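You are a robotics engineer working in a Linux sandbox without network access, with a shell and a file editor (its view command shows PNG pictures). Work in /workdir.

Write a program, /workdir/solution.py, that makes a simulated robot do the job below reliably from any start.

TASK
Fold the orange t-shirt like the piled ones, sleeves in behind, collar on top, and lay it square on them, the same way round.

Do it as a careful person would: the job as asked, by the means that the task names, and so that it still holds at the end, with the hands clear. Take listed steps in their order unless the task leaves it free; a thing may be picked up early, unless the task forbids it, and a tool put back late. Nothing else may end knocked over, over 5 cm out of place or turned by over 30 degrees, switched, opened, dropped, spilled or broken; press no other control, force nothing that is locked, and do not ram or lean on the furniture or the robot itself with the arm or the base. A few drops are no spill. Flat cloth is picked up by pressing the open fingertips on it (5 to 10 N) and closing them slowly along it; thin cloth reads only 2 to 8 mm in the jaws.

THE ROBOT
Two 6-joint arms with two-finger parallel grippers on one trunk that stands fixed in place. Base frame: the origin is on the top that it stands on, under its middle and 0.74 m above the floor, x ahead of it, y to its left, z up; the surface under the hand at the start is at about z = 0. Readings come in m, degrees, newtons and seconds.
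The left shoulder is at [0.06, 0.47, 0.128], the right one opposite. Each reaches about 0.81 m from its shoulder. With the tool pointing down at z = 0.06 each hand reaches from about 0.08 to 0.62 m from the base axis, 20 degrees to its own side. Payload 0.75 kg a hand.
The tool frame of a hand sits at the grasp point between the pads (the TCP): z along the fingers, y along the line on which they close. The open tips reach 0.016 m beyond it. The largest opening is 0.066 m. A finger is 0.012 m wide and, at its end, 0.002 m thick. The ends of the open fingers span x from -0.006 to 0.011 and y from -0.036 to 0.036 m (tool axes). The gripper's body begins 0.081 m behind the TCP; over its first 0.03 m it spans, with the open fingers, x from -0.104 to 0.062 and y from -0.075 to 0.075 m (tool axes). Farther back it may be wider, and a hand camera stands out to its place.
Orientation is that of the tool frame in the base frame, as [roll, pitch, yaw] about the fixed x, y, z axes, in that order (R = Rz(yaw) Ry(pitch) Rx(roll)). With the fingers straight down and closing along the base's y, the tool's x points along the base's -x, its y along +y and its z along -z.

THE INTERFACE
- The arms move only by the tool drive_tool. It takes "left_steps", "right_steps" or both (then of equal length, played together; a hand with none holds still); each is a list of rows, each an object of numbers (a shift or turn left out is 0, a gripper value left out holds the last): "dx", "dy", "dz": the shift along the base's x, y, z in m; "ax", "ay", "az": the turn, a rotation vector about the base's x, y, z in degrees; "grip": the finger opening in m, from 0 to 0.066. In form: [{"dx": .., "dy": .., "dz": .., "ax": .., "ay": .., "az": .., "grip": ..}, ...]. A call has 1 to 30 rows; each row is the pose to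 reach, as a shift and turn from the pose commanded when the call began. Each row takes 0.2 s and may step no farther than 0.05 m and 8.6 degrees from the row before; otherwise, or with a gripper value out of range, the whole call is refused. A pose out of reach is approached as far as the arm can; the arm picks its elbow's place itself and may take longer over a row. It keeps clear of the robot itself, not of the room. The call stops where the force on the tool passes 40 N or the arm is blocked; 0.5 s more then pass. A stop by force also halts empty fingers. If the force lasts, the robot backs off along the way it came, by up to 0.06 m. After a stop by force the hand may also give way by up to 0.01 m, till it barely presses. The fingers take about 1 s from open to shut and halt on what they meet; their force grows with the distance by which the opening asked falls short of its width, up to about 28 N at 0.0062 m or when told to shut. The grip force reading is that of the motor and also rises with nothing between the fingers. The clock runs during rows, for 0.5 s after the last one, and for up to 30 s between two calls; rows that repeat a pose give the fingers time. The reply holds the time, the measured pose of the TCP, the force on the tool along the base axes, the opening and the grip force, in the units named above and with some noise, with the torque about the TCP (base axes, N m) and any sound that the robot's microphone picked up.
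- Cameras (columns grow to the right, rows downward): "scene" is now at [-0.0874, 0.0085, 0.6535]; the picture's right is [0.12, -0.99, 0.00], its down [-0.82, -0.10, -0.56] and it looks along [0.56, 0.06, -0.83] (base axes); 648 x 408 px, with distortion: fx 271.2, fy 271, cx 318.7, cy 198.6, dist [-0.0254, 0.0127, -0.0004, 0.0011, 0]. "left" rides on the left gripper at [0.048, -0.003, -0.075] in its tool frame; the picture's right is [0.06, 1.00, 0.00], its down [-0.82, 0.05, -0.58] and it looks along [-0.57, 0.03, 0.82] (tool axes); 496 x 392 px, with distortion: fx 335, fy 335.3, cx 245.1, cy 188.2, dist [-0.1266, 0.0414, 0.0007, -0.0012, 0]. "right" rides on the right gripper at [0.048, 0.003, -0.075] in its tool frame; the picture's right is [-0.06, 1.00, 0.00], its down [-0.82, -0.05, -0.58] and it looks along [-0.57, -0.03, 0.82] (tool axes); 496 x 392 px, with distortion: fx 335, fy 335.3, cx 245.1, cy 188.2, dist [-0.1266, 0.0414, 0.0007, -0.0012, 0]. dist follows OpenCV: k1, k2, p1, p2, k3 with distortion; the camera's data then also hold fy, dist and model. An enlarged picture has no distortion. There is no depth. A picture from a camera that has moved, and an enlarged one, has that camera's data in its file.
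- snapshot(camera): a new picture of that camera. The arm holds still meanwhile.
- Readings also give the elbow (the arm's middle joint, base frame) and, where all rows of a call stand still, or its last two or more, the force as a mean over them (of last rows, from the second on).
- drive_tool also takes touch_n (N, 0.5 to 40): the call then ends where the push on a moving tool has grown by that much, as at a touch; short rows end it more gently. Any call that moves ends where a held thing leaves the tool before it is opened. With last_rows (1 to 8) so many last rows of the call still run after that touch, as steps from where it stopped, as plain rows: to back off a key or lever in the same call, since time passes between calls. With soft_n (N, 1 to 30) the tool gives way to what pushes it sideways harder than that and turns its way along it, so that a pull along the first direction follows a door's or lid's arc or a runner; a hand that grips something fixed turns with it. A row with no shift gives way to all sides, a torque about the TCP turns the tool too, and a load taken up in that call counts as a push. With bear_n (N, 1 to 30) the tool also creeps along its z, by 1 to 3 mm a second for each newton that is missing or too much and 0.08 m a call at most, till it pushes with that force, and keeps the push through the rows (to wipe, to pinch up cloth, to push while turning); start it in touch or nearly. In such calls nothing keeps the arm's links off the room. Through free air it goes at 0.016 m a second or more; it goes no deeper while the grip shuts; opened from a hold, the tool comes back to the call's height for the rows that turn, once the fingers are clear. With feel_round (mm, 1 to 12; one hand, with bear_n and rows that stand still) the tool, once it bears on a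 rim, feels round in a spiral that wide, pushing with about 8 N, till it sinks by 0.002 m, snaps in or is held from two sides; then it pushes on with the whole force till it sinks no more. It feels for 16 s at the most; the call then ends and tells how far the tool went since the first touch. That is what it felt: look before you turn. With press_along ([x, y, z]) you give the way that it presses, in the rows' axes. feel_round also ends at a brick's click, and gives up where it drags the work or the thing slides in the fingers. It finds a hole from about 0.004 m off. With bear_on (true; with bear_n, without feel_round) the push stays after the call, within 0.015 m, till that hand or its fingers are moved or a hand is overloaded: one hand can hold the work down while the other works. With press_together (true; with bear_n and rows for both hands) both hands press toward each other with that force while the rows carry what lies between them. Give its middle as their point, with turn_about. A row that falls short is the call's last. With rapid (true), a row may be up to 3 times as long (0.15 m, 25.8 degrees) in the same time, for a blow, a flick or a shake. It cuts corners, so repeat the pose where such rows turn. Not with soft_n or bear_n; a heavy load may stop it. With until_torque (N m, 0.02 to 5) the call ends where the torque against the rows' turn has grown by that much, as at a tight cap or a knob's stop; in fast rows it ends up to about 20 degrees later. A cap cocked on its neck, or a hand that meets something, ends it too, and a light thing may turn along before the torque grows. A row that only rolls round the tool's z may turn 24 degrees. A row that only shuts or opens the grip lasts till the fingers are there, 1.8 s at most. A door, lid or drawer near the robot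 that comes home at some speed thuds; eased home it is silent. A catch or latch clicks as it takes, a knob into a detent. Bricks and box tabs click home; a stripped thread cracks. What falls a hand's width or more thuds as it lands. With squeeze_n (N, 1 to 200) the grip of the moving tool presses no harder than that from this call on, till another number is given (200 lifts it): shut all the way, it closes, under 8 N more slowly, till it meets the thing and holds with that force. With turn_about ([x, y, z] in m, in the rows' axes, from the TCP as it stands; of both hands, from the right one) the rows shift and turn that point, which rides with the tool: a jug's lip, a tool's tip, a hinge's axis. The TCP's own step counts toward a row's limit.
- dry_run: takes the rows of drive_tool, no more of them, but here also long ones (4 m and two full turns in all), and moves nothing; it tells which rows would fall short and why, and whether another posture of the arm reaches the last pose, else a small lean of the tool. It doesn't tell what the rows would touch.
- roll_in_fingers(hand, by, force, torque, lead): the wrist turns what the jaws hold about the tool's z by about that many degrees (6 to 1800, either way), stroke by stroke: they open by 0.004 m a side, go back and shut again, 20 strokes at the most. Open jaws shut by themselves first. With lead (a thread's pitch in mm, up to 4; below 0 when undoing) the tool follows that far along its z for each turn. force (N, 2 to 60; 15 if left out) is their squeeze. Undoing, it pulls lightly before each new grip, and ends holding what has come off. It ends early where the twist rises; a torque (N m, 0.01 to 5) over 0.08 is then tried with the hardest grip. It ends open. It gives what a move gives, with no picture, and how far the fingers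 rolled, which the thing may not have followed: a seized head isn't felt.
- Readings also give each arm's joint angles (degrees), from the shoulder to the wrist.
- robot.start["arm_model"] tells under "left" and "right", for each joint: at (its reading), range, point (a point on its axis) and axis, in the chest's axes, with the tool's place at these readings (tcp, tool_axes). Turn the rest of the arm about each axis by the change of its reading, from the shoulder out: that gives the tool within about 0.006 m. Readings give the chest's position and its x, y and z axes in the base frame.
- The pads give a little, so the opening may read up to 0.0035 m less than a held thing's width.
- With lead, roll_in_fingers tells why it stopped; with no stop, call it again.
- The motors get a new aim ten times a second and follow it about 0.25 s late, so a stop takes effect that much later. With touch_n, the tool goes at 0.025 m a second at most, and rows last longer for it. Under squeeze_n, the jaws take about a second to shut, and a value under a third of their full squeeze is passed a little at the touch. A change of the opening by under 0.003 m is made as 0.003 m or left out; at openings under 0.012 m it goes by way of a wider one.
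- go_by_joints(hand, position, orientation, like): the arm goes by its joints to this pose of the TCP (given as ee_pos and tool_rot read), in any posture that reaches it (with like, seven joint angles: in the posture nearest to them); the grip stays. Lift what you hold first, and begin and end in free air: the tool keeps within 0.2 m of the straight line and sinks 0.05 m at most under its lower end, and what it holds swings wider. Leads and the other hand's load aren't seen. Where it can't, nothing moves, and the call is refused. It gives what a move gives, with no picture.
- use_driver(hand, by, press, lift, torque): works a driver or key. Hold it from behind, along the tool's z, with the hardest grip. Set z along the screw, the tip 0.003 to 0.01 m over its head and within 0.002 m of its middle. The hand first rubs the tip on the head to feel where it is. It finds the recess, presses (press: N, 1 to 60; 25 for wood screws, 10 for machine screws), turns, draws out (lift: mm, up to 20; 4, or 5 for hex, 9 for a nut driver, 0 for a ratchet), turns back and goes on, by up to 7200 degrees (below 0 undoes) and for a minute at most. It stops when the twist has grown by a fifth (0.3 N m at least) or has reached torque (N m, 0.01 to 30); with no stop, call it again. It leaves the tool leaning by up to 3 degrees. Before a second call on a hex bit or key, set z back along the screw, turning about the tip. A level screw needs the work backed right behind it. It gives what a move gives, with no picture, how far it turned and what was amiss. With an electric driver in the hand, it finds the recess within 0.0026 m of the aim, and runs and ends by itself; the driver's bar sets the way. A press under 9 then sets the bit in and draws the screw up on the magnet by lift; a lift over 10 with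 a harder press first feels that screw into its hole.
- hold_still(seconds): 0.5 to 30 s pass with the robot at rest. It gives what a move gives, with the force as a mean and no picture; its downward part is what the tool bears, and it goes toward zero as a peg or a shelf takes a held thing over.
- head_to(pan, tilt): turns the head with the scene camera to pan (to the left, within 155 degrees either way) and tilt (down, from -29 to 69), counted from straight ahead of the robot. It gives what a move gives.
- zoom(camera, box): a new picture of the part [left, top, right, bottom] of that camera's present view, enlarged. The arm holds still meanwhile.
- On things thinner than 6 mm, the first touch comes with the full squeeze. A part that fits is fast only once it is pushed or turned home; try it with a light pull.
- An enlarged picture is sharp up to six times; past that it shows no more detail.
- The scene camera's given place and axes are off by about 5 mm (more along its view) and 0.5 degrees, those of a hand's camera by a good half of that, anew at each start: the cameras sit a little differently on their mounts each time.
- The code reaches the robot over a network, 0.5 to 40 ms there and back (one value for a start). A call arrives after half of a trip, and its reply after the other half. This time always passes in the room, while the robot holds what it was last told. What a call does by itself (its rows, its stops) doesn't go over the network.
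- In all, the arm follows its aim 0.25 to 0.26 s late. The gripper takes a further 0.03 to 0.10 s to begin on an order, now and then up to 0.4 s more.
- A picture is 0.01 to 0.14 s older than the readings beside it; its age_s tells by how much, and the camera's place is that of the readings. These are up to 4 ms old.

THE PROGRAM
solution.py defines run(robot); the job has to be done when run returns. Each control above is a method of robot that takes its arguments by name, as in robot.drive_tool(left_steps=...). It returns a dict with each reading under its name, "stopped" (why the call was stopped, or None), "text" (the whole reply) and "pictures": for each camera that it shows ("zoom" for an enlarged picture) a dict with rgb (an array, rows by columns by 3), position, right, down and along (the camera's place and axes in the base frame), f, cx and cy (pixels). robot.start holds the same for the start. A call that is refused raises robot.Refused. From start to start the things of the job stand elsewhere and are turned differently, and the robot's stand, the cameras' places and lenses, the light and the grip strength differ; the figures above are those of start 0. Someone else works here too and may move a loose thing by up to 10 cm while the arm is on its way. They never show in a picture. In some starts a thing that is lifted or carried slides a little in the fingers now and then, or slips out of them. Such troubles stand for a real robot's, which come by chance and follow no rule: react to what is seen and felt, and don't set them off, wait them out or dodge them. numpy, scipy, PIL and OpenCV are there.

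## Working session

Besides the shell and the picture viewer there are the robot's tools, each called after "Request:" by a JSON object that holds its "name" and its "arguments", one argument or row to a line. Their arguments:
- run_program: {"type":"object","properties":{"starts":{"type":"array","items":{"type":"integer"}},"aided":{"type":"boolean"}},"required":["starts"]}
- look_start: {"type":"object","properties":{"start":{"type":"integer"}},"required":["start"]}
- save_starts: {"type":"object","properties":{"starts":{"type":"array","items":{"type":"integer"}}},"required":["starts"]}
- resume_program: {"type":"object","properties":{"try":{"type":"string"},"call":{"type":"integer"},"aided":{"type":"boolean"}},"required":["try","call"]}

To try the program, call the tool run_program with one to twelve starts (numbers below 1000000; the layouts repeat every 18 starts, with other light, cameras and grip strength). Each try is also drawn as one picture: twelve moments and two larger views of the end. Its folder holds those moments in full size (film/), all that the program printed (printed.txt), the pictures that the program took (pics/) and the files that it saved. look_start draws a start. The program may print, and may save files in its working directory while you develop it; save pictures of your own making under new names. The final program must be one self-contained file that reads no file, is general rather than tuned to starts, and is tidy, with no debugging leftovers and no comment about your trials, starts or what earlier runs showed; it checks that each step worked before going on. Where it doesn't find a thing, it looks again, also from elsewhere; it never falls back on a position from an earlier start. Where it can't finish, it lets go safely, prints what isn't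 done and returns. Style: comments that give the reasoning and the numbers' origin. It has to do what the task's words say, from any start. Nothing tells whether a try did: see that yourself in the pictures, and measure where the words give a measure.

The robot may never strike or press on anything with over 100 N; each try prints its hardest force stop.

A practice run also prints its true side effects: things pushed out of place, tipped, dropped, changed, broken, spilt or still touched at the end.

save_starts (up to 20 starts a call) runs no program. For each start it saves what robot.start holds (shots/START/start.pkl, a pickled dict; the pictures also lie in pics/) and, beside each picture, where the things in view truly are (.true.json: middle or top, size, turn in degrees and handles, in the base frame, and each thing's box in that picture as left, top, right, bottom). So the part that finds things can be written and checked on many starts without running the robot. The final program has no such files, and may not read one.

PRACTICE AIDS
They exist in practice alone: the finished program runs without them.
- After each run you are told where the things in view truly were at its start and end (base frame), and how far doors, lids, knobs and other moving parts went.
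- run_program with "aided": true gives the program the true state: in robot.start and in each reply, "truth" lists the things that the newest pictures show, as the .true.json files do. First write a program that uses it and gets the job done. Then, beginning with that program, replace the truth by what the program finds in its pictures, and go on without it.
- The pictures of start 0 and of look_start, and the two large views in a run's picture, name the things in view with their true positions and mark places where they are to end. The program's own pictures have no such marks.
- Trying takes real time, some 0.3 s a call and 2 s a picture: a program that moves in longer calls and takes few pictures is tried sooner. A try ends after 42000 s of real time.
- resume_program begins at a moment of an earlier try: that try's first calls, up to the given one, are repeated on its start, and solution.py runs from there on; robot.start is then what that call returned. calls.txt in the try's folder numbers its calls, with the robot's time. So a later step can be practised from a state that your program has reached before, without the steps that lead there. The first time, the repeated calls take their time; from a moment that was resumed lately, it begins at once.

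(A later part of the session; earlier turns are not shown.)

```bash
cd /workdir && cat runs/012_start17/log.txt | cut -c1-220 | head -230; ls runs/012_start17 runs/012_start17/pics | head -120
```

```text
{'s': 0.06, 'stop': 0.14, 'far_u': 0.31, 'apex': 0.44, 'flip': 0.125, 'top_pull': 1.05, 'hem_deep': 0.026, 'short': 0.064, 'deep': 0.04, 'sweep': 0.035, 'press': 7, 'hem_sweep': 0, 'fold_tilt': 12, 'over': 0.005, 'beyond
  1 park                   t=3.1 (6s) L [239 561 303] Fz -2.1 w 66.1/0 | R [ 238 -562  301] Fz -1.1 w 66.1/0 
  3   [scene]
pile Frame([ 0.343 -0.626], -18.6) 1.0 [([0.344, -0.62, 0.029], -18.0), ([0.355, -0.623, 0.009], -21.0)]
  5   [scene]
loose Frame([ 0.396 -0.226], -6.3) 1.0
  6 make_room.slide        t=9.3 (22s) L [472 152  74] Fz -1.0 w 12.2/0 | R [ 429 -212   71] Fz -0.4 w 12.5/0 
  7 make_room.slide        t=10.2 (30s) L [476 147  31] Fz 1.0 w 12.2/0 | R [ 435 -208   30] Fz 0.8 w 12.5/0 
  8 slide.bear             t=11.8 (107s) L [476 146  22] Fz 4.5 w 12.2/0 | R [ 436 -208   24] Fz 4.5 w 12.2/0 
  9 make_room.slide        t=14.7 (351s) L [458 358  22] Fz 4.8 w 12.2/0 | R [350  22  27] Fz 5.2 w 12.2/0 
 10 slide.park             t=18.4 (442s) L [244 566 299] Fz -1.1 w 12.2/0 | R [ 234 -551  297] Fz -2.0 w 12.5/0 
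 11   [scene]
loose Frame([0.313 0.009], -16.7) 1.0
 12 first_side.pinch       t=22.0 (454s) L [335 -46  61] Fz -0.3 w 40.3/0 
 13 first_side.pinch       t=23.0 (473s) L [335 -48  26] Fz -0.1 w 40.3/0 
 14 pinch.bear             t=24.7 (594s) L [336 -49  23] Fz 5.1 w 40.3/0 
 15 first_side.pinch       t=26.0 (735s) L [337 -49  22] Fz 9.1 w 19.0/1 
 16 first_side.pinch       t=31.5 (1129s) L [338 -48  22] Fz 6.6 w 4.2/9 
 17   [left]
  pinch 2.0 0.0042
 18 first_side.carry       t=34.3 (1256s) L [339 128 184] Fz -1.4 w 3.8/9 
 19   [scene]
 20 grasp.aim              t=37.1 (1358s) R [ 303 -102  152] Fz 0.1 w 39.5/0 
 21   [right]
 22 grasp.aim              t=38.2 (1406s) R [317 -85  60] Fz 0.8 w 39.5/0 
 23   [right]
  aim right far -0.019 near -0.012 tilt -4.0 along 0.017
 24 first_side.grasp       t=39.2 (1442s) R [332 -80  48] Fz 0.0 w 39.5/0 
 25 first_side.grasp       t=40.1 (1474s) R [332 -79  24] Fz 11.9 w 39.9/1 
 26 grasp.bear             t=41.5 (1521s) R [332 -79  24] Fz 8.0 w 39.5/1 
 27   [right]
 28 first_side.grasp       t=44.1 (1626s) R [332 -79  23] Fz 0.7 w 19.8/0 stopped in row 1 (right hand): the held thing left the tool; the commanded pose is now the measured one
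 29 first_side.grasp       t=49.6 (1858s) R [333 -77  23] Fz 7.9 w 3.0/4 
 30 first_side.grasp       t=50.3 (1884s) R [333 -77  23] Fz 7.9 w 3.0/4 
 31   [right]
 32 first_side.carry       t=56.1 (2062s) L [568 272 600] Fz -3.0 w 3.4/8 | R [ 566 -281  571] Fz -3.2 w 3.0/4 
 33   [scene]
 35   [scene]
 37 first_side.carry       t=63.0 (2205s) L [131 282 186] Fz -0.1 w 3.0/7 | R [ 145 -289  166] Fz 0.8 w 2.7/4 
 38   [scene]
 39 first_side.carry       t=64.7 (2246s) L [257 279  38] Fz 1.6 w 3.0/7 | R [ 230 -289   35] Fz -0.7 w 2.7/4 
 40   [scene]
 41 first_side.release     t=65.9 (2272s) L [257 280  38] Fz 0.8 w 35.3/0 | R [ 230 -288   35] Fz -0.5 w 34.6/0 
 42 first_side.release     t=66.8 (2292s) L [254 286 100] Fz 0.2 w 35.3/0 | R [ 233 -286   98] Fz -0.2 w 34.6/0 
 43 first_side.park        t=70.0 (2300s) L [242 553 302] Fz -0.7 w 35.3/0 | R [ 242 -558  307] Fz -1.4 w 34.6/0 
 44   [scene]
Shape Frame([0.377 0.026], 0.4) length 0.695 widths 0.403 0.411 collar->low 0.149 ->high 0.253 notch 0.020 area 0.290
  sleeve sticks out 0.005778651305693032 at 0.12829525704359404
 45 grasp.aim              t=73.1 (2309s) L [575 304 152] Fz -1.0 w 39.1/0 | R [ 574 -322  148] Fz -1.2 w 38.8/0 
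 46   [left]
 47   [right]
 48 grasp.aim              t=74.4 (2314s) L [592 285  61] Fz 1.6 w 39.1/0 | R [ 572 -316   60] Fz 1.5 w 38.8/0 
 49   [left]
  aim left far -0.002 near -0.002 tilt -0.0 along None
 50   [right]
  aim right far 0.007 near 0.003 tilt 2.3 along 0.004
 51 second_side.grasp      t=75.7 (2318s) L [611 268  40] Fz -0.3 w 39.1/0 | R [ 565 -283   45] Fz 0.3 w 38.8/0 
 52 second_side.grasp      t=76.6 (2328s) L [617 266  24] Fz 1.0 w 39.1/0 | R [ 567 -283   23] Fz 1.0 w 38.8/0 
 53 grasp.bear             t=77.9 (2354s) L [618 266  19] Fz 12.9 w 38.8/0 | R [ 568 -282   18] Fz 12.7 w 37.2/0 
 54 grasp.bear             t=79.0 (2375s) L [618 266  19] Fz 8.8 w 39.1/0 | R [ 568 -282   18] Fz 8.8 w 38.0/0 
 55   [left]
 56   [right]
 57 second_side.grasp      t=80.0 (2397s) L [618 265  18] Fz 2.1 w 19.0/0 | R [ 568 -283   18] Fz 2.4 w 19.4/1 
 58 second_side.grasp      t=85.6 (2524s) L [618 261  19] Fz 8.6 w 2.3/25 | R [ 568 -282   18] Fz 8.3 w 2.7/5 
 59 second_side.grasp      t=86.3 (2543s) R [ 568 -282   18] Fz 8.5 w 2.7/5 
 60   [left]
 61   [right]
  flap {'left': array([ 0.17490545, -0.07977098]), 'right': array([ 0.12501683, -0.62044482])} {'left': np.float64(-131.5509409678353), 'right': 0.0} {'left': np.float64(0.2846092703088444), 'right': 0.28}
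 62 second_side.carry      t=91.1 (2659s) L [334 263  50] Fz 0.0 w 2.3/25 | R [ 376 -284   42] Fz -0.5 w 1.9/3 
 63   [scene]
 64   [scene]
  widths [-0.12 -0.15 -0.18 -0.21 -0.24 -0.27 -0.3  -0.33 -0.36 -0.39 -0.42 -0.45
 -0.48 -0.51 -0.54 -0.6 ] [0.305 0.299 0.293 0.293 0.293 0.295 0.295 0.297 0.299 0.299 0.301 0.303
 0.303 0.301 0.301 0.293]
  more {'left': 0.01638585498670664, 'right': 0.05843956043956022}
 65 second_side.carry      t=92.2 (2687s) L [319 261  33] Fz -0.6 w 2.3/25 | R [ 321 -280   37] Fz -0.4 w 1.9/3 
 66   [scene]
 67 second_side.release    t=93.4 (2716s) L [318 261  32] Fz -0.1 w 35.3/0 | R [ 320 -281   37] Fz -1.1 w 35.0/0 
 68 second_side.release    t=94.3 (2738s) L [316 262  97] Fz -1.4 w 35.3/0 | R [ 319 -282  104] Fz -2.7 w 35.0/0 
 69 second_side.park       t=99.1 (2751s) L [244 556 310] Fz -1.9 w 35.3/0 | R [ 240 -559  302] Fz -1.1 w 35.0/0 
 70   [scene]
Shape Frame([0.311 0.026], 0.3) length 0.697 widths 0.299 0.278 collar->low 0.150 ->high 0.149 notch 0.021 area 0.198
 71 line_up.slide          t=101.5 (2758s) L [306 264  76] Fz -0.9 w 12.2/0 | R [ 309 -271   81] Fz -0.1 w 12.2/0 
 72 line_up.slide          t=102.7 (2770s) L [314 256  31] Fz 1.2 w 12.2/0 | R [ 316 -265   32] Fz 2.0 w 12.2/0 
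 73 slide.bear             t=104.2 (2812s) L [314 256  25] Fz 1.0 w 12.2/0 | R [ 317 -264   27] Fz 2.2 w 12.2/0 
 74 slide.bear             t=105.3 (2844s) L [313 256  22] Fz 0.8 w 12.2/0 | R [ 316 -265   24] Fz 1.5 w 12.2/0 
 75 slide.bear             t=106.5 (2877s) L [314 255  21] Fz 4.8 w 12.2/0 | R [ 317 -264   22] Fz 2.7 w 12.2/0 
 76 line_up.slide          t=109.4 (2961s) L [347 533  20] Fz 4.2 w 12.2/0 | R [317  12  24] Fz 5.2 w 11.8/0 
 77 slide.park             t=113.1 (3010s) L [245 565 297] Fz -1.5 w 12.2/0 | R [ 235 -553  300] Fz -1.9 w 12.2/0 
 78   [scene]
Shape Frame([0.332 0.291], -3.0) length 0.655 widths 0.293 0.277 collar->low 0.143 ->high 0.150 notch 0.010 area 0.188
 79 grasp.aim              t=116.6 (3019s) L [173 -46 152] Fz -2.1 w 39.1/0 | R [413 -70 148] Fz -0.4 w 39.1/0 
 80   [left]
 81   [right]
 82 grasp.aim              t=118.0 (3024s) L [182 -42  59] Fz 0.3 w 39.1/0 | R [414 -49  62] Fz 0.7 w 39.1/0 
 83   [left]
  aim left far -0.007 near -0.007 tilt -0.0 along 0.009
 84   [right]
  aim right far -0.021 near -0.014 tilt -4.0 along 0.016
 85 halve.grasp            t=119.1 (3028s) L [212 -25  40] Fz 0.3 w 39.1/0 | R [420 -31  44] Fz 1.0 w 39.1/0 
 86 halve.grasp            t=120.0 (3037s) L [212 -29  30] Fz 0.0 w 39.1/0 | R [426 -29  26] Fz 11.0 w 39.5/1 
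 87 grasp.bear             t=121.3 (3062s) L [213 -30  20] Fz 1.8 w 39.1/0 | R [426 -30  26] Fz 6.5 w 39.1/1 
 88 grasp.bear             t=122.5 (3082s) L [213 -31  18] Fz 14.7 w 38.4/0 | R [426 -29  26] Fz 8.5 w 39.1/0 
 89 grasp.bear             t=123.6 (3099s) L [213 -30  18] Fz 7.0 w 39.1/0 | R [426 -29  26] Fz 10.2 w 39.1/0 
 90   [left]
 91   [right]
 92 halve.grasp            t=124.8 (3126s) L [213 -29  17] Fz 8.5 w 19.8/2 | R [427 -29  24] Fz 7.1 w 18.6/2 
 93 halve.grasp            t=126.5 (3174s) L [213 -29  19] Fz 8.1 w 3.8/24 | R [426 -26  26] Fz 6.8 w 4.2/25 
 94   [left]
 95   [right]
 96 halve.carry            t=130.4 (3281s) L [ 210 -204  426] Fz -1.4 w 3.8/25 | R [ 423 -236  442] Fz -1.8 w 4.2/25 
 97   [scene]
 98   [scene]
  collar line 0.193 [-0.006 -0.005 -0.    -0.015 -0.015 -0.009 -0.011 -0.011 -0.012 -0.011
 -0.01  -0.01  -0.011 -0.019 -0.019 -0.018 -0.019]
 99 halve.carry            t=134.5 (3379s) L [208  70  79] Fz -0.7 w 3.4/26 | R [415  41  74] Fz 0.7 w 3.8/25 
100   [scene]
101   [left]
  collar line 0.182 [ 0.003 -0.013 -0.009 -0.006 -0.006 -0.006]
102   [right]
  collar line 0.182 [0.025]
103 halve.carry            t=135.8 (3415s) L [220  91  45] Fz -0.6 w 3.4/25 | R [431  76  43] Fz 3.6 w 4.2/25 
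104   [scene]
105   [left]
106   [right]
107 halve.release          t=137.0 (3453s) L [220  93  44] Fz -0.4 w 34.6/0 | R [431  79  41] Fz 3.7 w 34.6/0 
108 halve.release          t=138.0 (3477s) L [220  95 107] Fz -0.4 w 34.6/0 | R [420  61  89] Fz -0.2 w 35.0/0 
109 halve.park             t=141.5 (3492s) L [238 557 314] Fz -1.6 w 34.6/0 | R [ 241 -558  320] Fz -2.0 w 35.0/0 
110   [scene]
Shape Frame([ 0.332 -0.033], -0.3) length 0.358 widths 0.305 0.289 collar->low 0.162 ->high 0.143 notch 0.019 area 0.102
111 aside.slide            t=144.5 (3498s) L [392  64  76] Fz -0.9 w 11.8/0 | R [ 268 -163   83] Fz 0.8 w 12.2/0 
112 aside.slide            t=145.5 (3505s) L [396  60  44] Fz 0.8 w 11.8/0 | R [ 275 -147   43] Fz 2.0 w 12.2/0 
113 slide.bear             t=147.0 (3538s) L [395  59  32] Fz 1.3 w 11.8/0 | R [ 275 -147   36] Fz 1.3 w 12.2/0 
114 slide.bear             t=148.1 (3563s) L [395  60  27] Fz 1.7 w 11.8/1 | R [ 275 -147   32] Fz 0.5 w 12.2/0 
115 slide.bear             t=149.2 (3589s) L [396  59  25] Fz 2.0 w 11.8/0 | R [ 275 -147   29] Fz 1.2 w 12.2/0 
116 slide.bear             t=150.4 (3615s) L [396  59  25] Fz 3.8 w 11.8/0 | R [ 275 -146   26] Fz 2.1 w 12.2/0 
117 aside.slide            t=153.3 (3680s) L [356 363  25] Fz 3.2 w 11.8/0 | R [291 129  34] Fz 7.6 w 12.2/0 
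118 slide.park             t=157.2 (3704s) L [240 561 299] Fz -0.3 w 11.8/0 | R [ 232 -553  291] Fz -2.3 w 12.2/0 
120   [scene]
pile Frame([ 0.343 -0.626], -18.6) 1.0 [([0.344, -0.62, 0.029], -18.0), ([0.355, -0.623, 0.009], -21.0)]
123   [scene]
pile Frame([ 0.343 -0.626], -18.6) 1.0 [([0.344, -0.62, 0.029], -18.0), ([0.355, -0.623, 0.009], -21.0)]
  shove Frame([ 0.343 -0.626], -18.6) Frame([ 0.369 -0.372], -2.9) [0. 1.] 0.06135744850198359
125 move_pile.shove        t=167.2 (3725s) R [ 343 -820   30] Fz 0.7 w 66.1/0 
126 shove.bear             t=168.7 (3728s) R [ 344 -820   20] Fz 5.2 w 65.7/0 
127 move_pile.shove        t=172.7 (3741s) R [ 422 -541   20] Fz 4.7 w 65.7/0 
128 move_pile.shove        t=174.0 (3744s) R [ 422 -550  136] Fz -1.5 w 66.1/0 
129 shove.park             t=177.2 (3750s) R [ 245 -561  307] Fz -1.3 w 66.1/0 
131   [scene]
pile Frame([ 0.363 -0.387], 3.2) 1.0 [([0.361, -0.384, 0.029], 4.0), ([0.377, -0.384, 0.009], 2.0)]
  shove Frame([ 0.363 -0.387], 3.2) Frame([ 0.39  -0.165], 10.0) [0. 1.] -0.011670590382400106
133 move_pile.shove        t=183.9 (3764s) R [ 358 -571   31] Fz 1.3 w 66.1/0 
134 shove.bear             t=185.4 (3768s) R [ 358 -570   22] Fz 1.8 w 66.1/0 
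135 shove.bear             t=186.5 (3770s) R [ 359 -571   19] Fz 8.3 w 65.4/0 
136 shove.bear             t=187.6 (3772s) R [ 359 -571   19] Fz 9.2 w 65.4/0 
137 shove.bear             t=188.8 (3775s) R [ 358 -571   19] Fz 3.6 w 66.1/0 
138 move_pile.shove        t=192.7 (3790s) R [ 407 -329   20] Fz 2.4 w 65.7/0 
139 move_pile.shove        t=194.0 (3794s) R [ 409 -342  134] Fz -1.2 w 66.1/0 
140 shove.park             t=197.4 (3802s) R [ 246 -560  308] Fz -1.2 w 66.1/0 
142   [scene]
pile Frame([ 0.342 -0.183], 13.2) 1.0 []
  shove Frame([ 0.342 -0.183], 13.2) Frame([ 0.39  -0.165], 10.0) [1. 0.] -0.02025988318481051
144 move_pile.shove        t=203.1 (3816s) R [ 114 -217   32] Fz 0.2 w 66.1/0 
145 shove.bear             t=204.6 (3819s) R [ 113 -218   24] Fz 1.8 w 66.1/0 
146 shove.bear             t=205.7 (3822s) R [ 113 -217   22] Fz 17.6 w 64.6/0 
147 shove.bear             t=206.9 (3824s) R [ 113 -218   22] Fz -0.7 w 66.1/0 
148 shove.bear             t=208.0 (3827s) R [ 113 -217   22] Fz 5.3 w 65.7/0 
149 move_pile.shove        t=209.2 (3830s) R [ 123 -210   23] Fz 6.2 w 65.4/0 stopped in row 4 (right hand): the force on the tool passed its limit at 40 N (the readings are from after the stop); the commanded pose is no
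      > stops so far: 1, the hardest at 40 N
150 move_pile.shove        t=210.7 (3836s) R [ 155 -187  139] Fz -0.3 w 66.1/0 
      > stops so far: 1, the hardest at 40 N
151 shove.park             t=213.2 (3841s) R [ 239 -554  308] Fz -1.3 w 66.1/0 
      > stops so far: 1, the hardest at 40 N
153   [scene]
pile Frame([ 0.364 -0.175], 11.5) 0.9808306709265175 []
  shove Frame([ 0.364 -0.175], 11.5) Frame([ 0.39  -0.165], 10.0) [1. 0.] -0.0054282850594170725
155 move_pile.shove        t=219.0 (3855s) R [ 143 -219   25] Fz 1.9 w 66.1/0 
      > stops so far: 1, the hardest at 40 N
156 shove.bear             t=220.5 (3857s) R [ 143 -219   22] Fz 9.5 w 65.4/0 
      > stops so far: 1, the hardest at 40 N
157 shove.bear             t=221.6 (3860s) R [ 143 -219   22] Fz 0.3 w 66.1/0 
      > stops so far: 1, the hardest at 40 N
158 shove.bear             t=222.8 (3862s) R [ 143 -219   22] Fz 10.4 w 65.4/0 
      > stops so far: 1, the hardest at 40 N
159 shove.bear             t=223.9 (3865s) R [ 143 -219   22] Fz 4.5 w 65.7/0 
      > stops so far: 1, the hardest at 40 N
160 move_pile.shove        t=225.2 (3870s) R [ 156 -209   22] Fz 2.2 w 65.7/0 stopped in row 4 (right hand): the force on the tool passed its limit at 40 N (the readings are from after the stop); the commanded pose is no
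      > stops so far: 2, the hardest at 40 N
161 move_pile.shove        t=226.6 (3872s) R [ 156 -207  139] Fz -0.8 w 66.1/0 
      > stops so far: 2, the hardest at 40 N
162 shove.park             t=229.1 (3878s) R [ 237 -554  307] Fz -1.4 w 66.1/0 
      > stops so far: 2, the hardest at 40 N
164   [scene]
pile Frame([ 0.371 -0.173], 12.0) 0.9838709677419355 []
166   [scene]
Shape Frame([0.319 0.257], 13.6) length 0.358 widths 0.302 0.289 collar->low 0.153 ->high 0.149 notch 0.019 area 0.101
167 grasp.aim              t=236.9 (3898s) L [481 105 147] Fz -1.9 w 53.2/0 | R [156  24 138] Fz 0.2 w 52.8/0 
      > stops so far: 2, the hardest at 40 N
168   [left]
169   [right]
170 grasp.aim              t=237.9 (3902s) L [482 125  55] Fz -0.8 w 53.2/0 | R [189  55  52] Fz 0.2 w 52.8/0 
      > stops so far: 2, the hardest at 40 N
171   [left]
  aim left far -0.004 near -0.004 tilt -0.0 along 0.019
172   [right]
  aim right far -0.02 near -0.015 tilt -2.9 along None
173 place.grasp            t=239.1 (3917s) L [460 128  40] Fz 0.2 w 53.2/0 | R [231  87  50] Fz 0.6 w 52.8/0 
      > stops so far: 2, the hardest at 40 N
174 place.grasp            t=240.1 (3935s) L [459 128  25] Fz -0.2 w 53.2/1 | R [230  93  32] Fz 10.0 w 53.6/1 
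      > stops so far: 2, the hardest at 40 N
175 grasp.bear             t=241.4 (3963s) L [460 127  21] Fz 5.4 w 52.8/0 | R [230  93  32] Fz 6.8 w 53.6/1 
      > stops so far: 2, the hardest at 40 N
176   [left]
177   [right]
178 place.grasp            t=243.6 (4019s) L [460 128  20] Fz 6.5 w 26.2/3 | R [231  94  29] Fz 7.2 w 25.8/0 
      > stops so far: 2, the hardest at 40 N
179 place.grasp            t=245.1 (4063s) L [462 127  22] Fz 8.2 w 7.2/16 | R [232  97  30] Fz 8.5 w 6.8/16 
      > stops so far: 2, the hardest at 40 N
180 place.grasp            t=245.8 (4088s) L [462 127  22] Fz 7.6 w 7.2/16 | R [232  97  30] Fz 9.1 w 6.8/17 
      > stops so far: 2, the hardest at 40 N
181   [left]
182   [right]
183 place.carry            t=249.2 (4185s) L [440 242 393] Fz -2.4 w 6.5/15 | R [230 172 363] Fz -0.7 w 6.5/16 
      > stops so far: 2, the hardest at 40 N
184   [scene]
185 place.carry            t=254.7 (4481s) L [517 -16 392] Fz -1.6 w 6.5/14 | R [ 565 -246  423] Fz -3.3 w 6.5/16 
      > stops so far: 2, the hardest at 40 N
186   [scene]
187 place.carry            t=258.0 (4609s) L [354 -53 258] Fz -1.6 w 6.1/14 | R [ 409 -285  255] Fz 0.5 w 6.5/16 
      > stops so far: 2, the hardest at 40 N
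runs/012_start17:
calls.txt
film
film.png
log.txt
pics
printed.txt
solution.py

runs/012_start17/pics:
000_left.json
000_left.png
000_right.json
000_right.png
000_scene.json
000_scene.png
003_scene.json
003_scene.png
005_scene.json
005_scene.png
013_scene.json
013_scene.png
021_left.json
021_left.png
023_scene.json
023_scene.png
025_right.json
025_right.png
027_right.json
027_right.png
032_right.json
032_right.png
037_right.json
037_right.png
040_scene.json
040_scene.png
042_scene.json
042_scene.png
046_scene.json
046_scene.png
048_scene.json
048_scene.png
053_scene.json
053_scene.png
055_left.json
055_left.png
056_right.json
056_right.png
058_left.json
058_left.png
059_right.json
059_right.png
065_left.json
065_left.png
066_right.json
066_right.png
071_left.json
071_left.png
072_right.json
072_right.png
075_scene.json
075_scene.png
076_scene.json
076_scene.png
078_scene.json
078_scene.png
083_scene.json
083_scene.png
093_scene.json
093_scene.png
095_left.json
095_left.png
096_right.json
096_right.png
098_left.json
098_left.png
099_right.json
099_right.png
106_left.json
106_left.png
107_right.json
107_right.png
111_left.json
111_left.png
112_right.json
112_right.png
114_scene.json
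114_scene.png
115_scene.json
115_scene.png
117_scene.json
117_scene.png
118_left.json
118_left.png
119_right.json
119_right.png
121_scene.json
121_scene.png
122_left.json
122_left.png
123_right.json
123_right.png
127_scene.json
127_scene.png
139_scene.json
139_scene.png
142_scene.json
142_scene.png
151_scene.json
151_scene.png
163_scene.json
163_scene.png
175_scene.json
175_scene.png
187_scene.json
187_scene.png
189_scene.json
189_scene.png
191_left.json
191_left.png
```

```bash
cd /workdir && cat dev/sheet.py dev/grid.py dev/after.py; cat dev/wrap_013.py
```

```text
import sys,glob,cv2,numpy as np
# sheet.py run [cols] [width] [filters...]
run=glob.glob(f'/workdir/runs/{sys.argv[1]}')[0]; cols=int(sys.argv[2]); w=int(sys.argv[3]); fl=sys.argv[4:]
fs=sorted(glob.glob(run+'/pics/*.png'))
def ok(f):
    b=f.split('/')[-1]; n=int(b.split('_')[0])
    if not fl: return n>0
    for a in fl:
        if '-' in a:
            lo,hi=a.split('-')
            if int(lo)<=n<=int(hi): return True
        elif a.isdigit():
            if n==int(a): return True
        elif a in b: return True
    return False
fs=[f for f in fs if ok(f)]
h=int(w*0.66); ims=[]
for f in fs:
    im=cv2.imread(f); s=min(w/im.shape[1],h/im.shape[0]); im=cv2.resize(im,None,fx=s,fy=s,interpolation=cv2.INTER_AREA)[:h,:w]
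    im=cv2.copyMakeBorder(im,0,h-im.shape[0],0,w-im.shape[1],0); cv2.putText(im,f.split('/')[-1][:-4],(3,14),0,0.5,(255,0,0),2); ims.append(im)
while len(ims)%cols: ims.append(np.zeros_like(ims[0]))
cv2.imwrite('/workdir/view/s.png',np.vstack([np.hstack(ims[i:i+cols]) for i in range(0,len(ims),cols)]))
import sys,glob,cv2,numpy as np,re
# grid.py runno width filter idx,idx,... [starts]: one row per start, chosen pictures (python indices among those matching filter)
no,w,fl=sys.argv[1],int(sys.argv[2]),sys.argv[3].split(','); idx=[int(i) for i in sys.argv[4].split(',')] if sys.argv[4]!='all' else None
runs=sorted(glob.glob(f'/workdir/runs/{no}_*'),key=lambda r:int(re.findall(r'start(\d+)',r)[0]))
if len(sys.argv)>5: runs=[r for r in runs if re.findall(r'start(\d+)',r)[0] in sys.argv[5].split(',')]
h=int(w*0.64); rows=[]
for r in runs:
    fs=[f for f in sorted(glob.glob(r+'/pics/*.png')) if any(a in f.split('/')[-1] for a in fl) and not f.split('/')[-1].startswith('000')]
    if idx: fs=[fs[i] if -len(fs)<=i<len(fs) else None for i in idx]
    ims=[]
    for f in fs:
        if f is None: ims.append(np.zeros((h,w,3),np.uint8)); continue
        im=cv2.imread(f); s=min(w/im.shape[1],h/im.shape[0]); im=cv2.resize(im,None,fx=s,fy=s,interpolation=cv2.INTER_AREA)[:h,:w]
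        im=cv2.copyMakeBorder(im,0,h-im.shape[0],0,w-im.shape[1],0); cv2.putText(im,re.findall(r'start(\d+)',r)[0]+':'+f.split('/')[-1][:3],(3,14),0,0.5,(255,0,0),2); ims.append(im)
    if ims: rows.append(np.hstack(ims))
W=max(r.shape[1] for r in rows)
cv2.imwrite('/workdir/view/g.png',np.vstack([cv2.copyMakeBorder(r,0,0,0,W-r.shape[1],0) for r in rows]))
import sys,glob,re
sys.path.insert(0,'/workdir/dev')
from util import *
# after.py runno starts|all cols res x0 x1 y0 y1 [which]: top views of the scene pictures that a Shape line follows
no=sys.argv[1]; runs=sorted(glob.glob(f'/workdir/runs/{no}_*'),key=lambda r:int(re.findall(r'start(\d+)',r)[0]))
if sys.argv[2]!='all': runs=[r for r in runs if re.findall(r'start(\d+)',r)[0] in sys.argv[2].split(',')]
cols=int(sys.argv[3]); res,x0,x1,y0,y1=map(float,sys.argv[4:9]); ims=[]
which=[int(i) for i in sys.argv[9].split(',')] if len(sys.argv)>9 else None
for r in runs:
    L=open(r+'/log.txt').read().split('\n'); fs=[f for f in sorted(glob.glob(r+'/pics/*_scene.png')) if not f.split('/')[-1].startswith('000')]
    k=-2 if no=='007' else -1; sel=[]
    for i,l in enumerate(L):
        if '[scene]' in l:
            k+=1
            if any(x.startswith(('Shape','SEE')) for x in L[i+1:i+2]): sel.append(fs[k])
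    if which: sel=[sel[i] for i in which if -len(sel)<=i<len(sel)]
    for f in sel:
        im=top(load(f),0.006,(x0,x1),(y0,y1),res); cv2.putText(im,re.findall(r'start(\d+)',r)[0]+':'+f.split('/')[-1][:3],(30,34),0,0.6,(255,0,0),2); ims.append(im)
while len(ims)%cols: ims.append(np.zeros_like(ims[0]))
cv2.imwrite('/workdir/view/t.png',np.vstack([np.hstack(ims[i:i+cols]) for i in range(0,len(ims),cols)]))
import sys; sys.path.insert(0,'/workdir/dev')
import rig, sol_012 as sol, traceback, numpy as np
from sol_012 import *
# force bare, force cloth, opening, finger line (0: along pile y, 90: along pile x), speed
V={0:(5,5,0.066,0,0.12),1:(5,8,0.066,90,0.12),2:(8,12,0.066,0,0.12),3:(3,8,0.066,0,0.2),4:(8,8,0.066,90,0.07),6:(5,12,0.066,90,0.2),
   8:(5,5,0.066,90,0.07),9:(3,8,0.02,0,0.12),10:(8,16,0.066,90,0.12),13:(5,8,0.066,45,0.12),17:(5,12,0.066,0,0.07),7:(12,4,0.066,90,0.12)}
def truth(job,spy):
    spy.head_to(pan=0.6*azimuth(job.pile.origin),tilt=46); r=spy.snapshot(camera='scene')
    rig.log('TRUTH',[(t['centre'],t['yaw']+90) for t in sorted((t for t in r['truth'] if 'folded' in t['name']),key=lambda t:-t['centre'][2])],[t['centre'] for t in r['truth'] if 'folded' not in t['name']])
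def drag(job,goal,top,force,opening,line,speed):
    arms,now=job.arms,job.pile
    pose=lambda fr,p,z:{'right':arms.pose('right',at(fr.world(p),z),pointing(fr.angle+line),(1,1))}
    arms.follow([{'right':(at(arms.pos('right'),max(0.16,arms.pos('right')[2])),None)},pose(now,(0,0),top+0.05)],speed=0.24,grip=opening)
    arms.follow([pose(now,(0,0),top+0.003)],speed=0.1)
    job.bear(['right'],force)
    held,z=now.local(arms.tip('right')),arms.tip('right')[2]; turn=wrap(goal.angle-now.angle)
    rig.log('  drag',now,goal)
    arms.follow([pose(Frame(now.origin+f*(goal.origin-now.origin),now.angle+f*turn),held,z) for f in (0.25,0.5,0.75,1)],speed=speed,bear_n=force,press_along=PRESS_DOWN)
    arms.follow([arms.shifted(['right'],0.08*UP)])
    job.pile=goal; job.park(['right'])
def run(robot):
    n=rig.start_no(); sol.note=rig.log; fb,fc,opening,line,speed=V[n]; rig.log(V[n])
    spy=rig.Spy(robot); job=sol.Job(spy); arms=job.arms
    try:
        job.park(); home=job.find_pile(); loose=job.loose_shirt()
        job.slide(loose,Frame((0.34,0.17),0),{'left':(0.037,0.33),'right':(0.035,0.019)},loose.angle)
        work=Frame((0.39,-0.2),12)
        for goal in (work,home,Frame((0.37,-0.2),0)):
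            drag(job,goal,PILE_TOP,fb,opening,line,speed); truth(job,spy); job.find_pile()
        loose=job.loose_shirt(); spot=loose.world((0.03,-0.03))
        arms.follow([{'right':tcp(at(spot,0.06),pointing(90))}],speed=0.24,grip=0.066)
        arms.follow([{'right':tcp(at(spot,0.008),pointing(90))}]); job.bear(['right'],9)
        arms.still(['right'],[{'grip':0.0}],bear_n=9,press_along=PRESS_DOWN)
        job.carry([{'right':tcp(at(spot,0.1),pointing(90))},{'right':tcp(at((0.37,-0.15),0.13),pointing(90))},{'right':tcp(at((0.37,-0.40),0.07),pointing(90))}])
        job.release(['right']); job.park(['right']); truth(job,spy)
        drag(job,Frame((0.38,-0.40),-8),0.055,fc,opening,line,speed); truth(job,spy)
    except Exception:
        rig.log(traceback.format_exc()); job.picture()
```

View /workdir/start0/pics/000_scene.png

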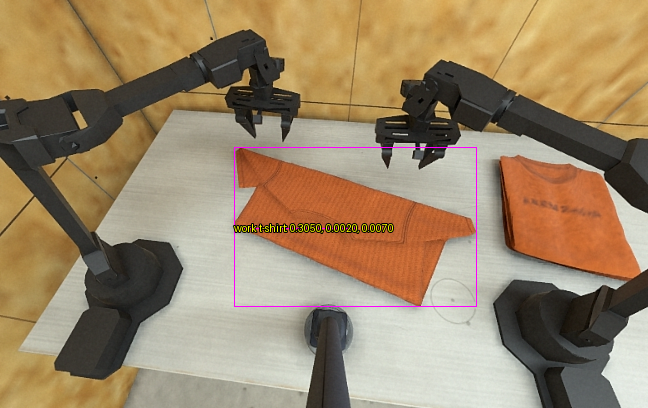

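```bash
cd /workdir && python dev/sheet.py 012_start17 5 400 scene && sed -n 230,300p runs/012_start17/log.txt | grep -v 'stops so far' | cut -c1-200
```

```text
188   [scene]
189 place.carry            t=260.6 (4704s) L [232 -80 119] Fz 1.2 w 6.1/13 | R [ 276 -314  120] Fz 0.0 w 6.5/15 
190   [scene]
191   [left]
192   [right]
193 place.carry            t=261.9 (4790s) L [202 -90  73] Fz 2.3 w 6.1/14 | R [ 249 -318   75] Fz 3.8 w 6.5/16 
194   [scene]
195   [left]
196   [right]
197 place.release          t=263.6 (4880s) L [197 -90  72] Fz 0.9 w 20.1/0 | R [ 247 -319   73] Fz 1.0 w 17.9/0 
198 place.release          t=265.2 (4939s) L [160 -96  74] Fz 0.4 w 20.1/0 | R [ 215 -326   79] Fz -0.4 w 17.9/0 
199 place.release          t=266.2 (4983s) L [162 -98 125] Fz -1.2 w 35.0/0 | R [ 211 -329  134] Fz -1.3 w 35.0/0 
200 place.park             t=269.9 (4994s) L [236 559 312] Fz -1.4 w 35.0/0 | R [ 242 -558  303] Fz -1.5 w 35.0/0 
201   [scene]
202   [zoom]
204   [scene]
pile Frame([ 0.393 -0.196], 10.8) 0.817910447761194 []
  shove Frame([ 0.393 -0.196], 10.8) Frame([ 0.365 -0.432], -5.4) [-0. -1.] -0.07829001133551262
206 move_pile.shove        t=277.0 (5053s) R [421   6  39] Fz 11.8 w 65.7/0 
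207 shove.bear             t=278.5 (5138s) R [424  -2  36] Fz 4.8 w 65.7/0 
208 move_pile.shove        t=282.6 (5327s) R [ 479 -295   22] Fz 3.3 w 63.5/0 
209 move_pile.shove        t=284.1 (5383s) R [ 449 -255  126] Fz -0.8 w 66.1/0 
210 shove.park             t=287.3 (5472s) R [ 243 -557  315] Fz -0.9 w 66.1/0 
212   [scene]
pile Frame([ 0.365 -0.432], -5.4) 0.6891495601173021 [([0.336, -0.401, 0.025], -47.0), ([0.331, -0.392, 0.009], -44.0)]
  shove Frame([ 0.365 -0.432], -5.4) Frame([ 0.343 -0.626], -18.6) [-0. -1.] -0.03940527744081371
214 move_pile.shove        t=294.2 (5651s) R [ 427 -246   41] Fz 15.4 w 64.2/0 
215 shove.bear             t=295.7 (5705s) R [ 423 -249   36] Fz 2.4 w 64.6/0 
216 move_pile.shove        t=299.7 (5863s) R [ 426 -489   58] Fz 6.9 w 65.7/0 
217 move_pile.shove        t=301.0 (5892s) R [ 437 -471  135] Fz -1.4 w 66.1/0 
218 shove.park             t=304.5 (5902s) R [ 246 -556  308] Fz -1.6 w 66.1/0 
220   [scene]
pile Frame([ 0.343 -0.626], -18.6) 0.5609756097560976 [([0.333, -0.414, 0.028], -51.0), ([0.331, -0.399, 0.009], -46.0)]
```

View /workdir/view/s.png

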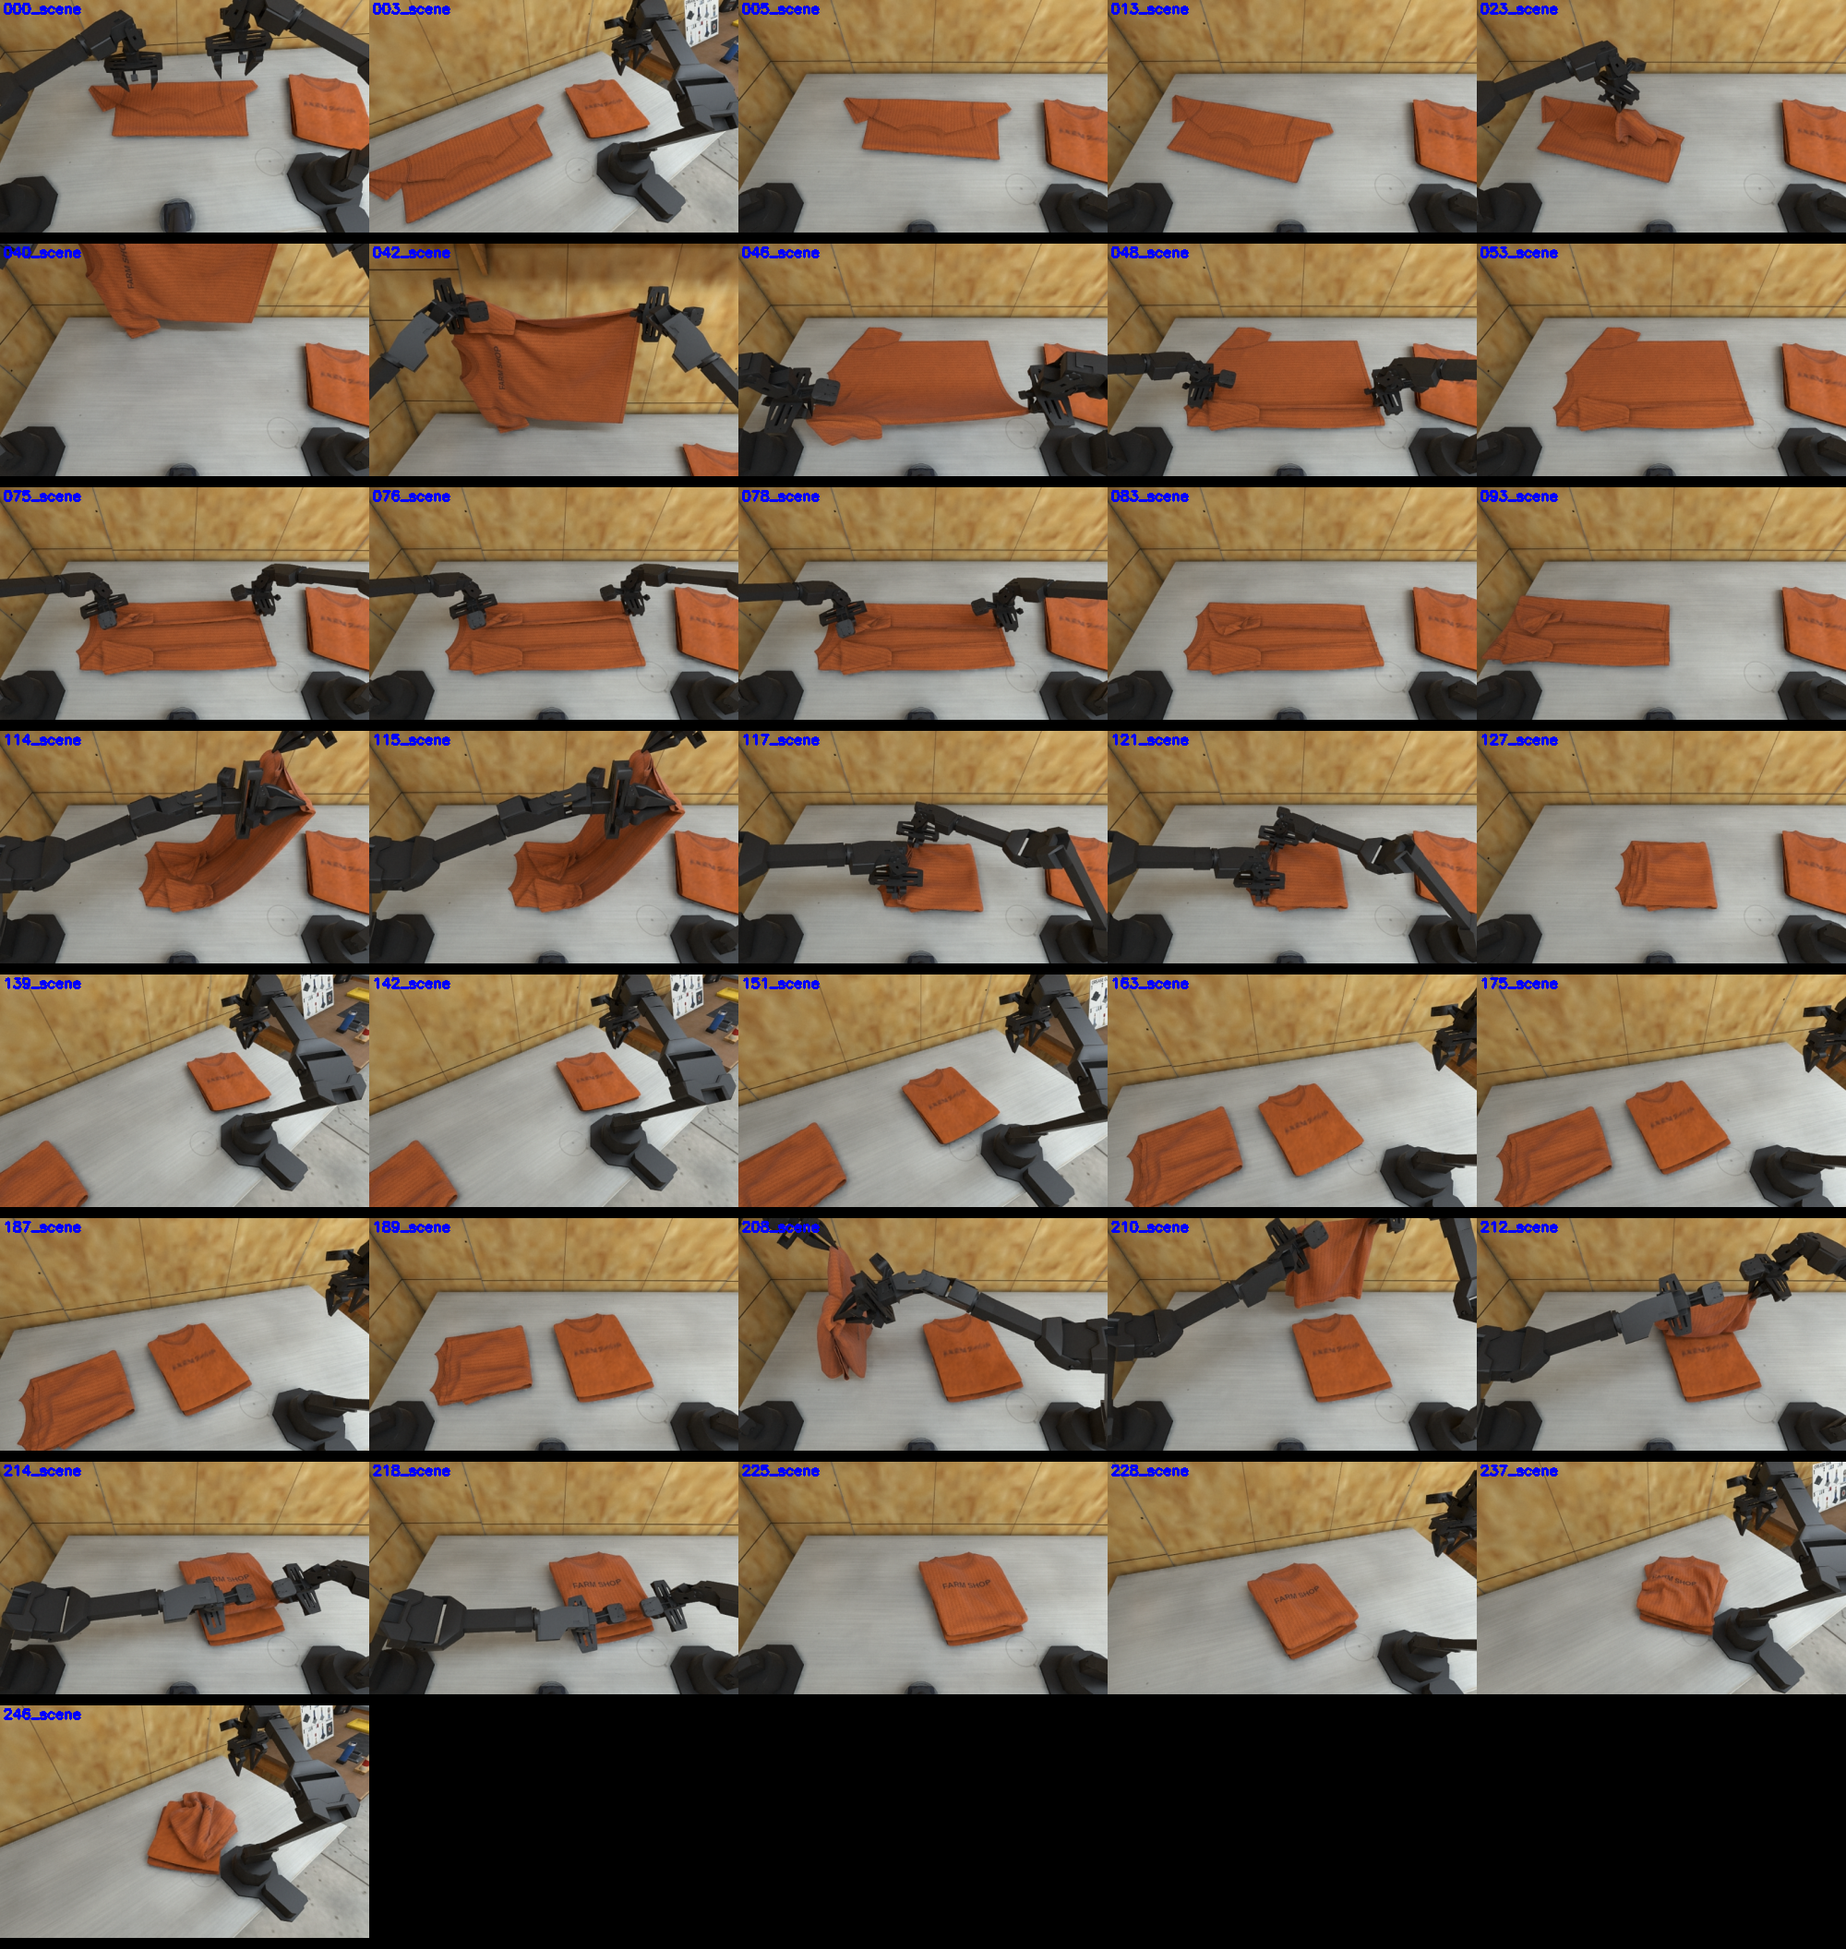

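```bash
cd /workdir && ls runs/012_start17/pics/*.png | tail -14; python dev/sheet.py 012_start17 3 600 215-226; grep -h -i "out of reach" runs/*/log.txt | cut -c1-330 | sort | uniq | head -8; grep -n "def grasp" -A28 dev/sol_010.py | head -60
```

```text
runs/012_start17/pics/208_scene.png
runs/012_start17/pics/210_scene.png
runs/012_start17/pics/212_scene.png
runs/012_start17/pics/214_scene.png
runs/012_start17/pics/215_left.png
runs/012_start17/pics/216_right.png
runs/012_start17/pics/218_scene.png
runs/012_start17/pics/219_left.png
runs/012_start17/pics/220_right.png
runs/012_start17/pics/225_scene.png
runs/012_start17/pics/226_zoom.png
runs/012_start17/pics/228_scene.png
runs/012_start17/pics/237_scene.png
runs/012_start17/pics/246_scene.png
      > left hand out of reach, approached as far as the arm can: row 1 (row 1: joint 6 at its end (1 is at the shoulder); short by 0.007 m and 2.0 degrees)
      > left hand out of reach, approached as far as the arm can: row 1 (row 1: joint 6 at its end (1 is at the shoulder); short by 0.007 m and 3.0 degrees)
      > left hand out of reach, approached as far as the arm can: row 1 (row 1: joint 6 at its end (1 is at the shoulder); short by 0.008 m and 3.0 degrees)
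      > left hand out of reach, approached as far as the arm can: row 1 (row 1: the arm can't take that pose from this posture; short by 0.03 m and 6.0 degrees)
      > left hand out of reach, approached as far as the arm can: row 1 (row 1: the arm is stretched; short by 0.02 m and 2.0 degrees) stops so far: 2, the hardest at 47 N
      > left hand out of reach, approached as far as the arm can: row 1 (row 1: the arm would meet the other arm; short by 0.019 m and 1.0 degrees)
      > left hand out of reach, approached as far as the arm can: row 10 (row 10: the arm would meet the other arm; short by 0.04 m and 2.0 degrees)
      > left hand out of reach, approached as far as the arm can: row 11 (row 11: the arm is stretched; short by 0.007 m and 1.0 degrees) stops so far: 2, the hardest at 47 N
394:    def grasp(self, grips, yaws, force=5):
395-        arms = self.arms
396-        opening = min(0.064, max(g.deep for g in grips.values()) + 0.018)
397-        spot = lambda h, p: p + (opening / 2 - grips[h].deep) * grips[h].out
398-        rot = {h: arms.touching(h, spot(h, g.point), yaws[h]) for h, g in grips.items()}
399-        view = {h: self.viewing(spot(h, g.point), 0.04, rot[h]) for h, g in grips.items()}
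400-        arms.follow([{h: self.tcp(view[h], 0.08, rot[h]) for h in grips},
401-                     {h: self.tcp(view[h], 0.04, rot[h]) for h in grips}], speed=0.24, grip=opening)
402-        points = {h: self.aim(h, g) for h, g in grips.items()}
403-        arms.follow([{h: self.tcp(spot(h, points[h]), 0.03, rot[h]) for h in grips}], speed=0.1)
404-        arms.follow([{h: self.tcp(spot(h, points[h]), 0.004, rot[h]) for h in grips}], speed=0.1)
405-        self.bear(grips, force, 4)
406-        arms.still(grips, [{'grip': 0.0}], bear_n=force, press_along=[0, 0, -1])
407-        for h in grips:
408-            self.picture(h)
409-        if any(arms.width(h) < 0.0008 for h in grips):
410-            raise Failed('missed')
411-
412-    def viewing(self, xy, z, rot):
413-        """Where the fingertips stand, at height z, for the hand's camera to have xy between them in its picture."""
414-        eye, ray = rot.apply([0.048, 0, -0.075 - TIP]), rot.apply([-0.45, 0, 0.89])
415-        ahead = (eye - ray * (z + eye[2]) / ray[2])[:2]
416-        return xy - ahead * min(1.0, 0.05 / max(np.linalg.norm(ahead), 1e-6))
417-
418-    def carry(self, path, speed=0.2):
419-        if self.arms.follow(path, speed=speed):
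420-            raise Failed(self.arms.last['stopped'])
421-        self.picture()
422-
```

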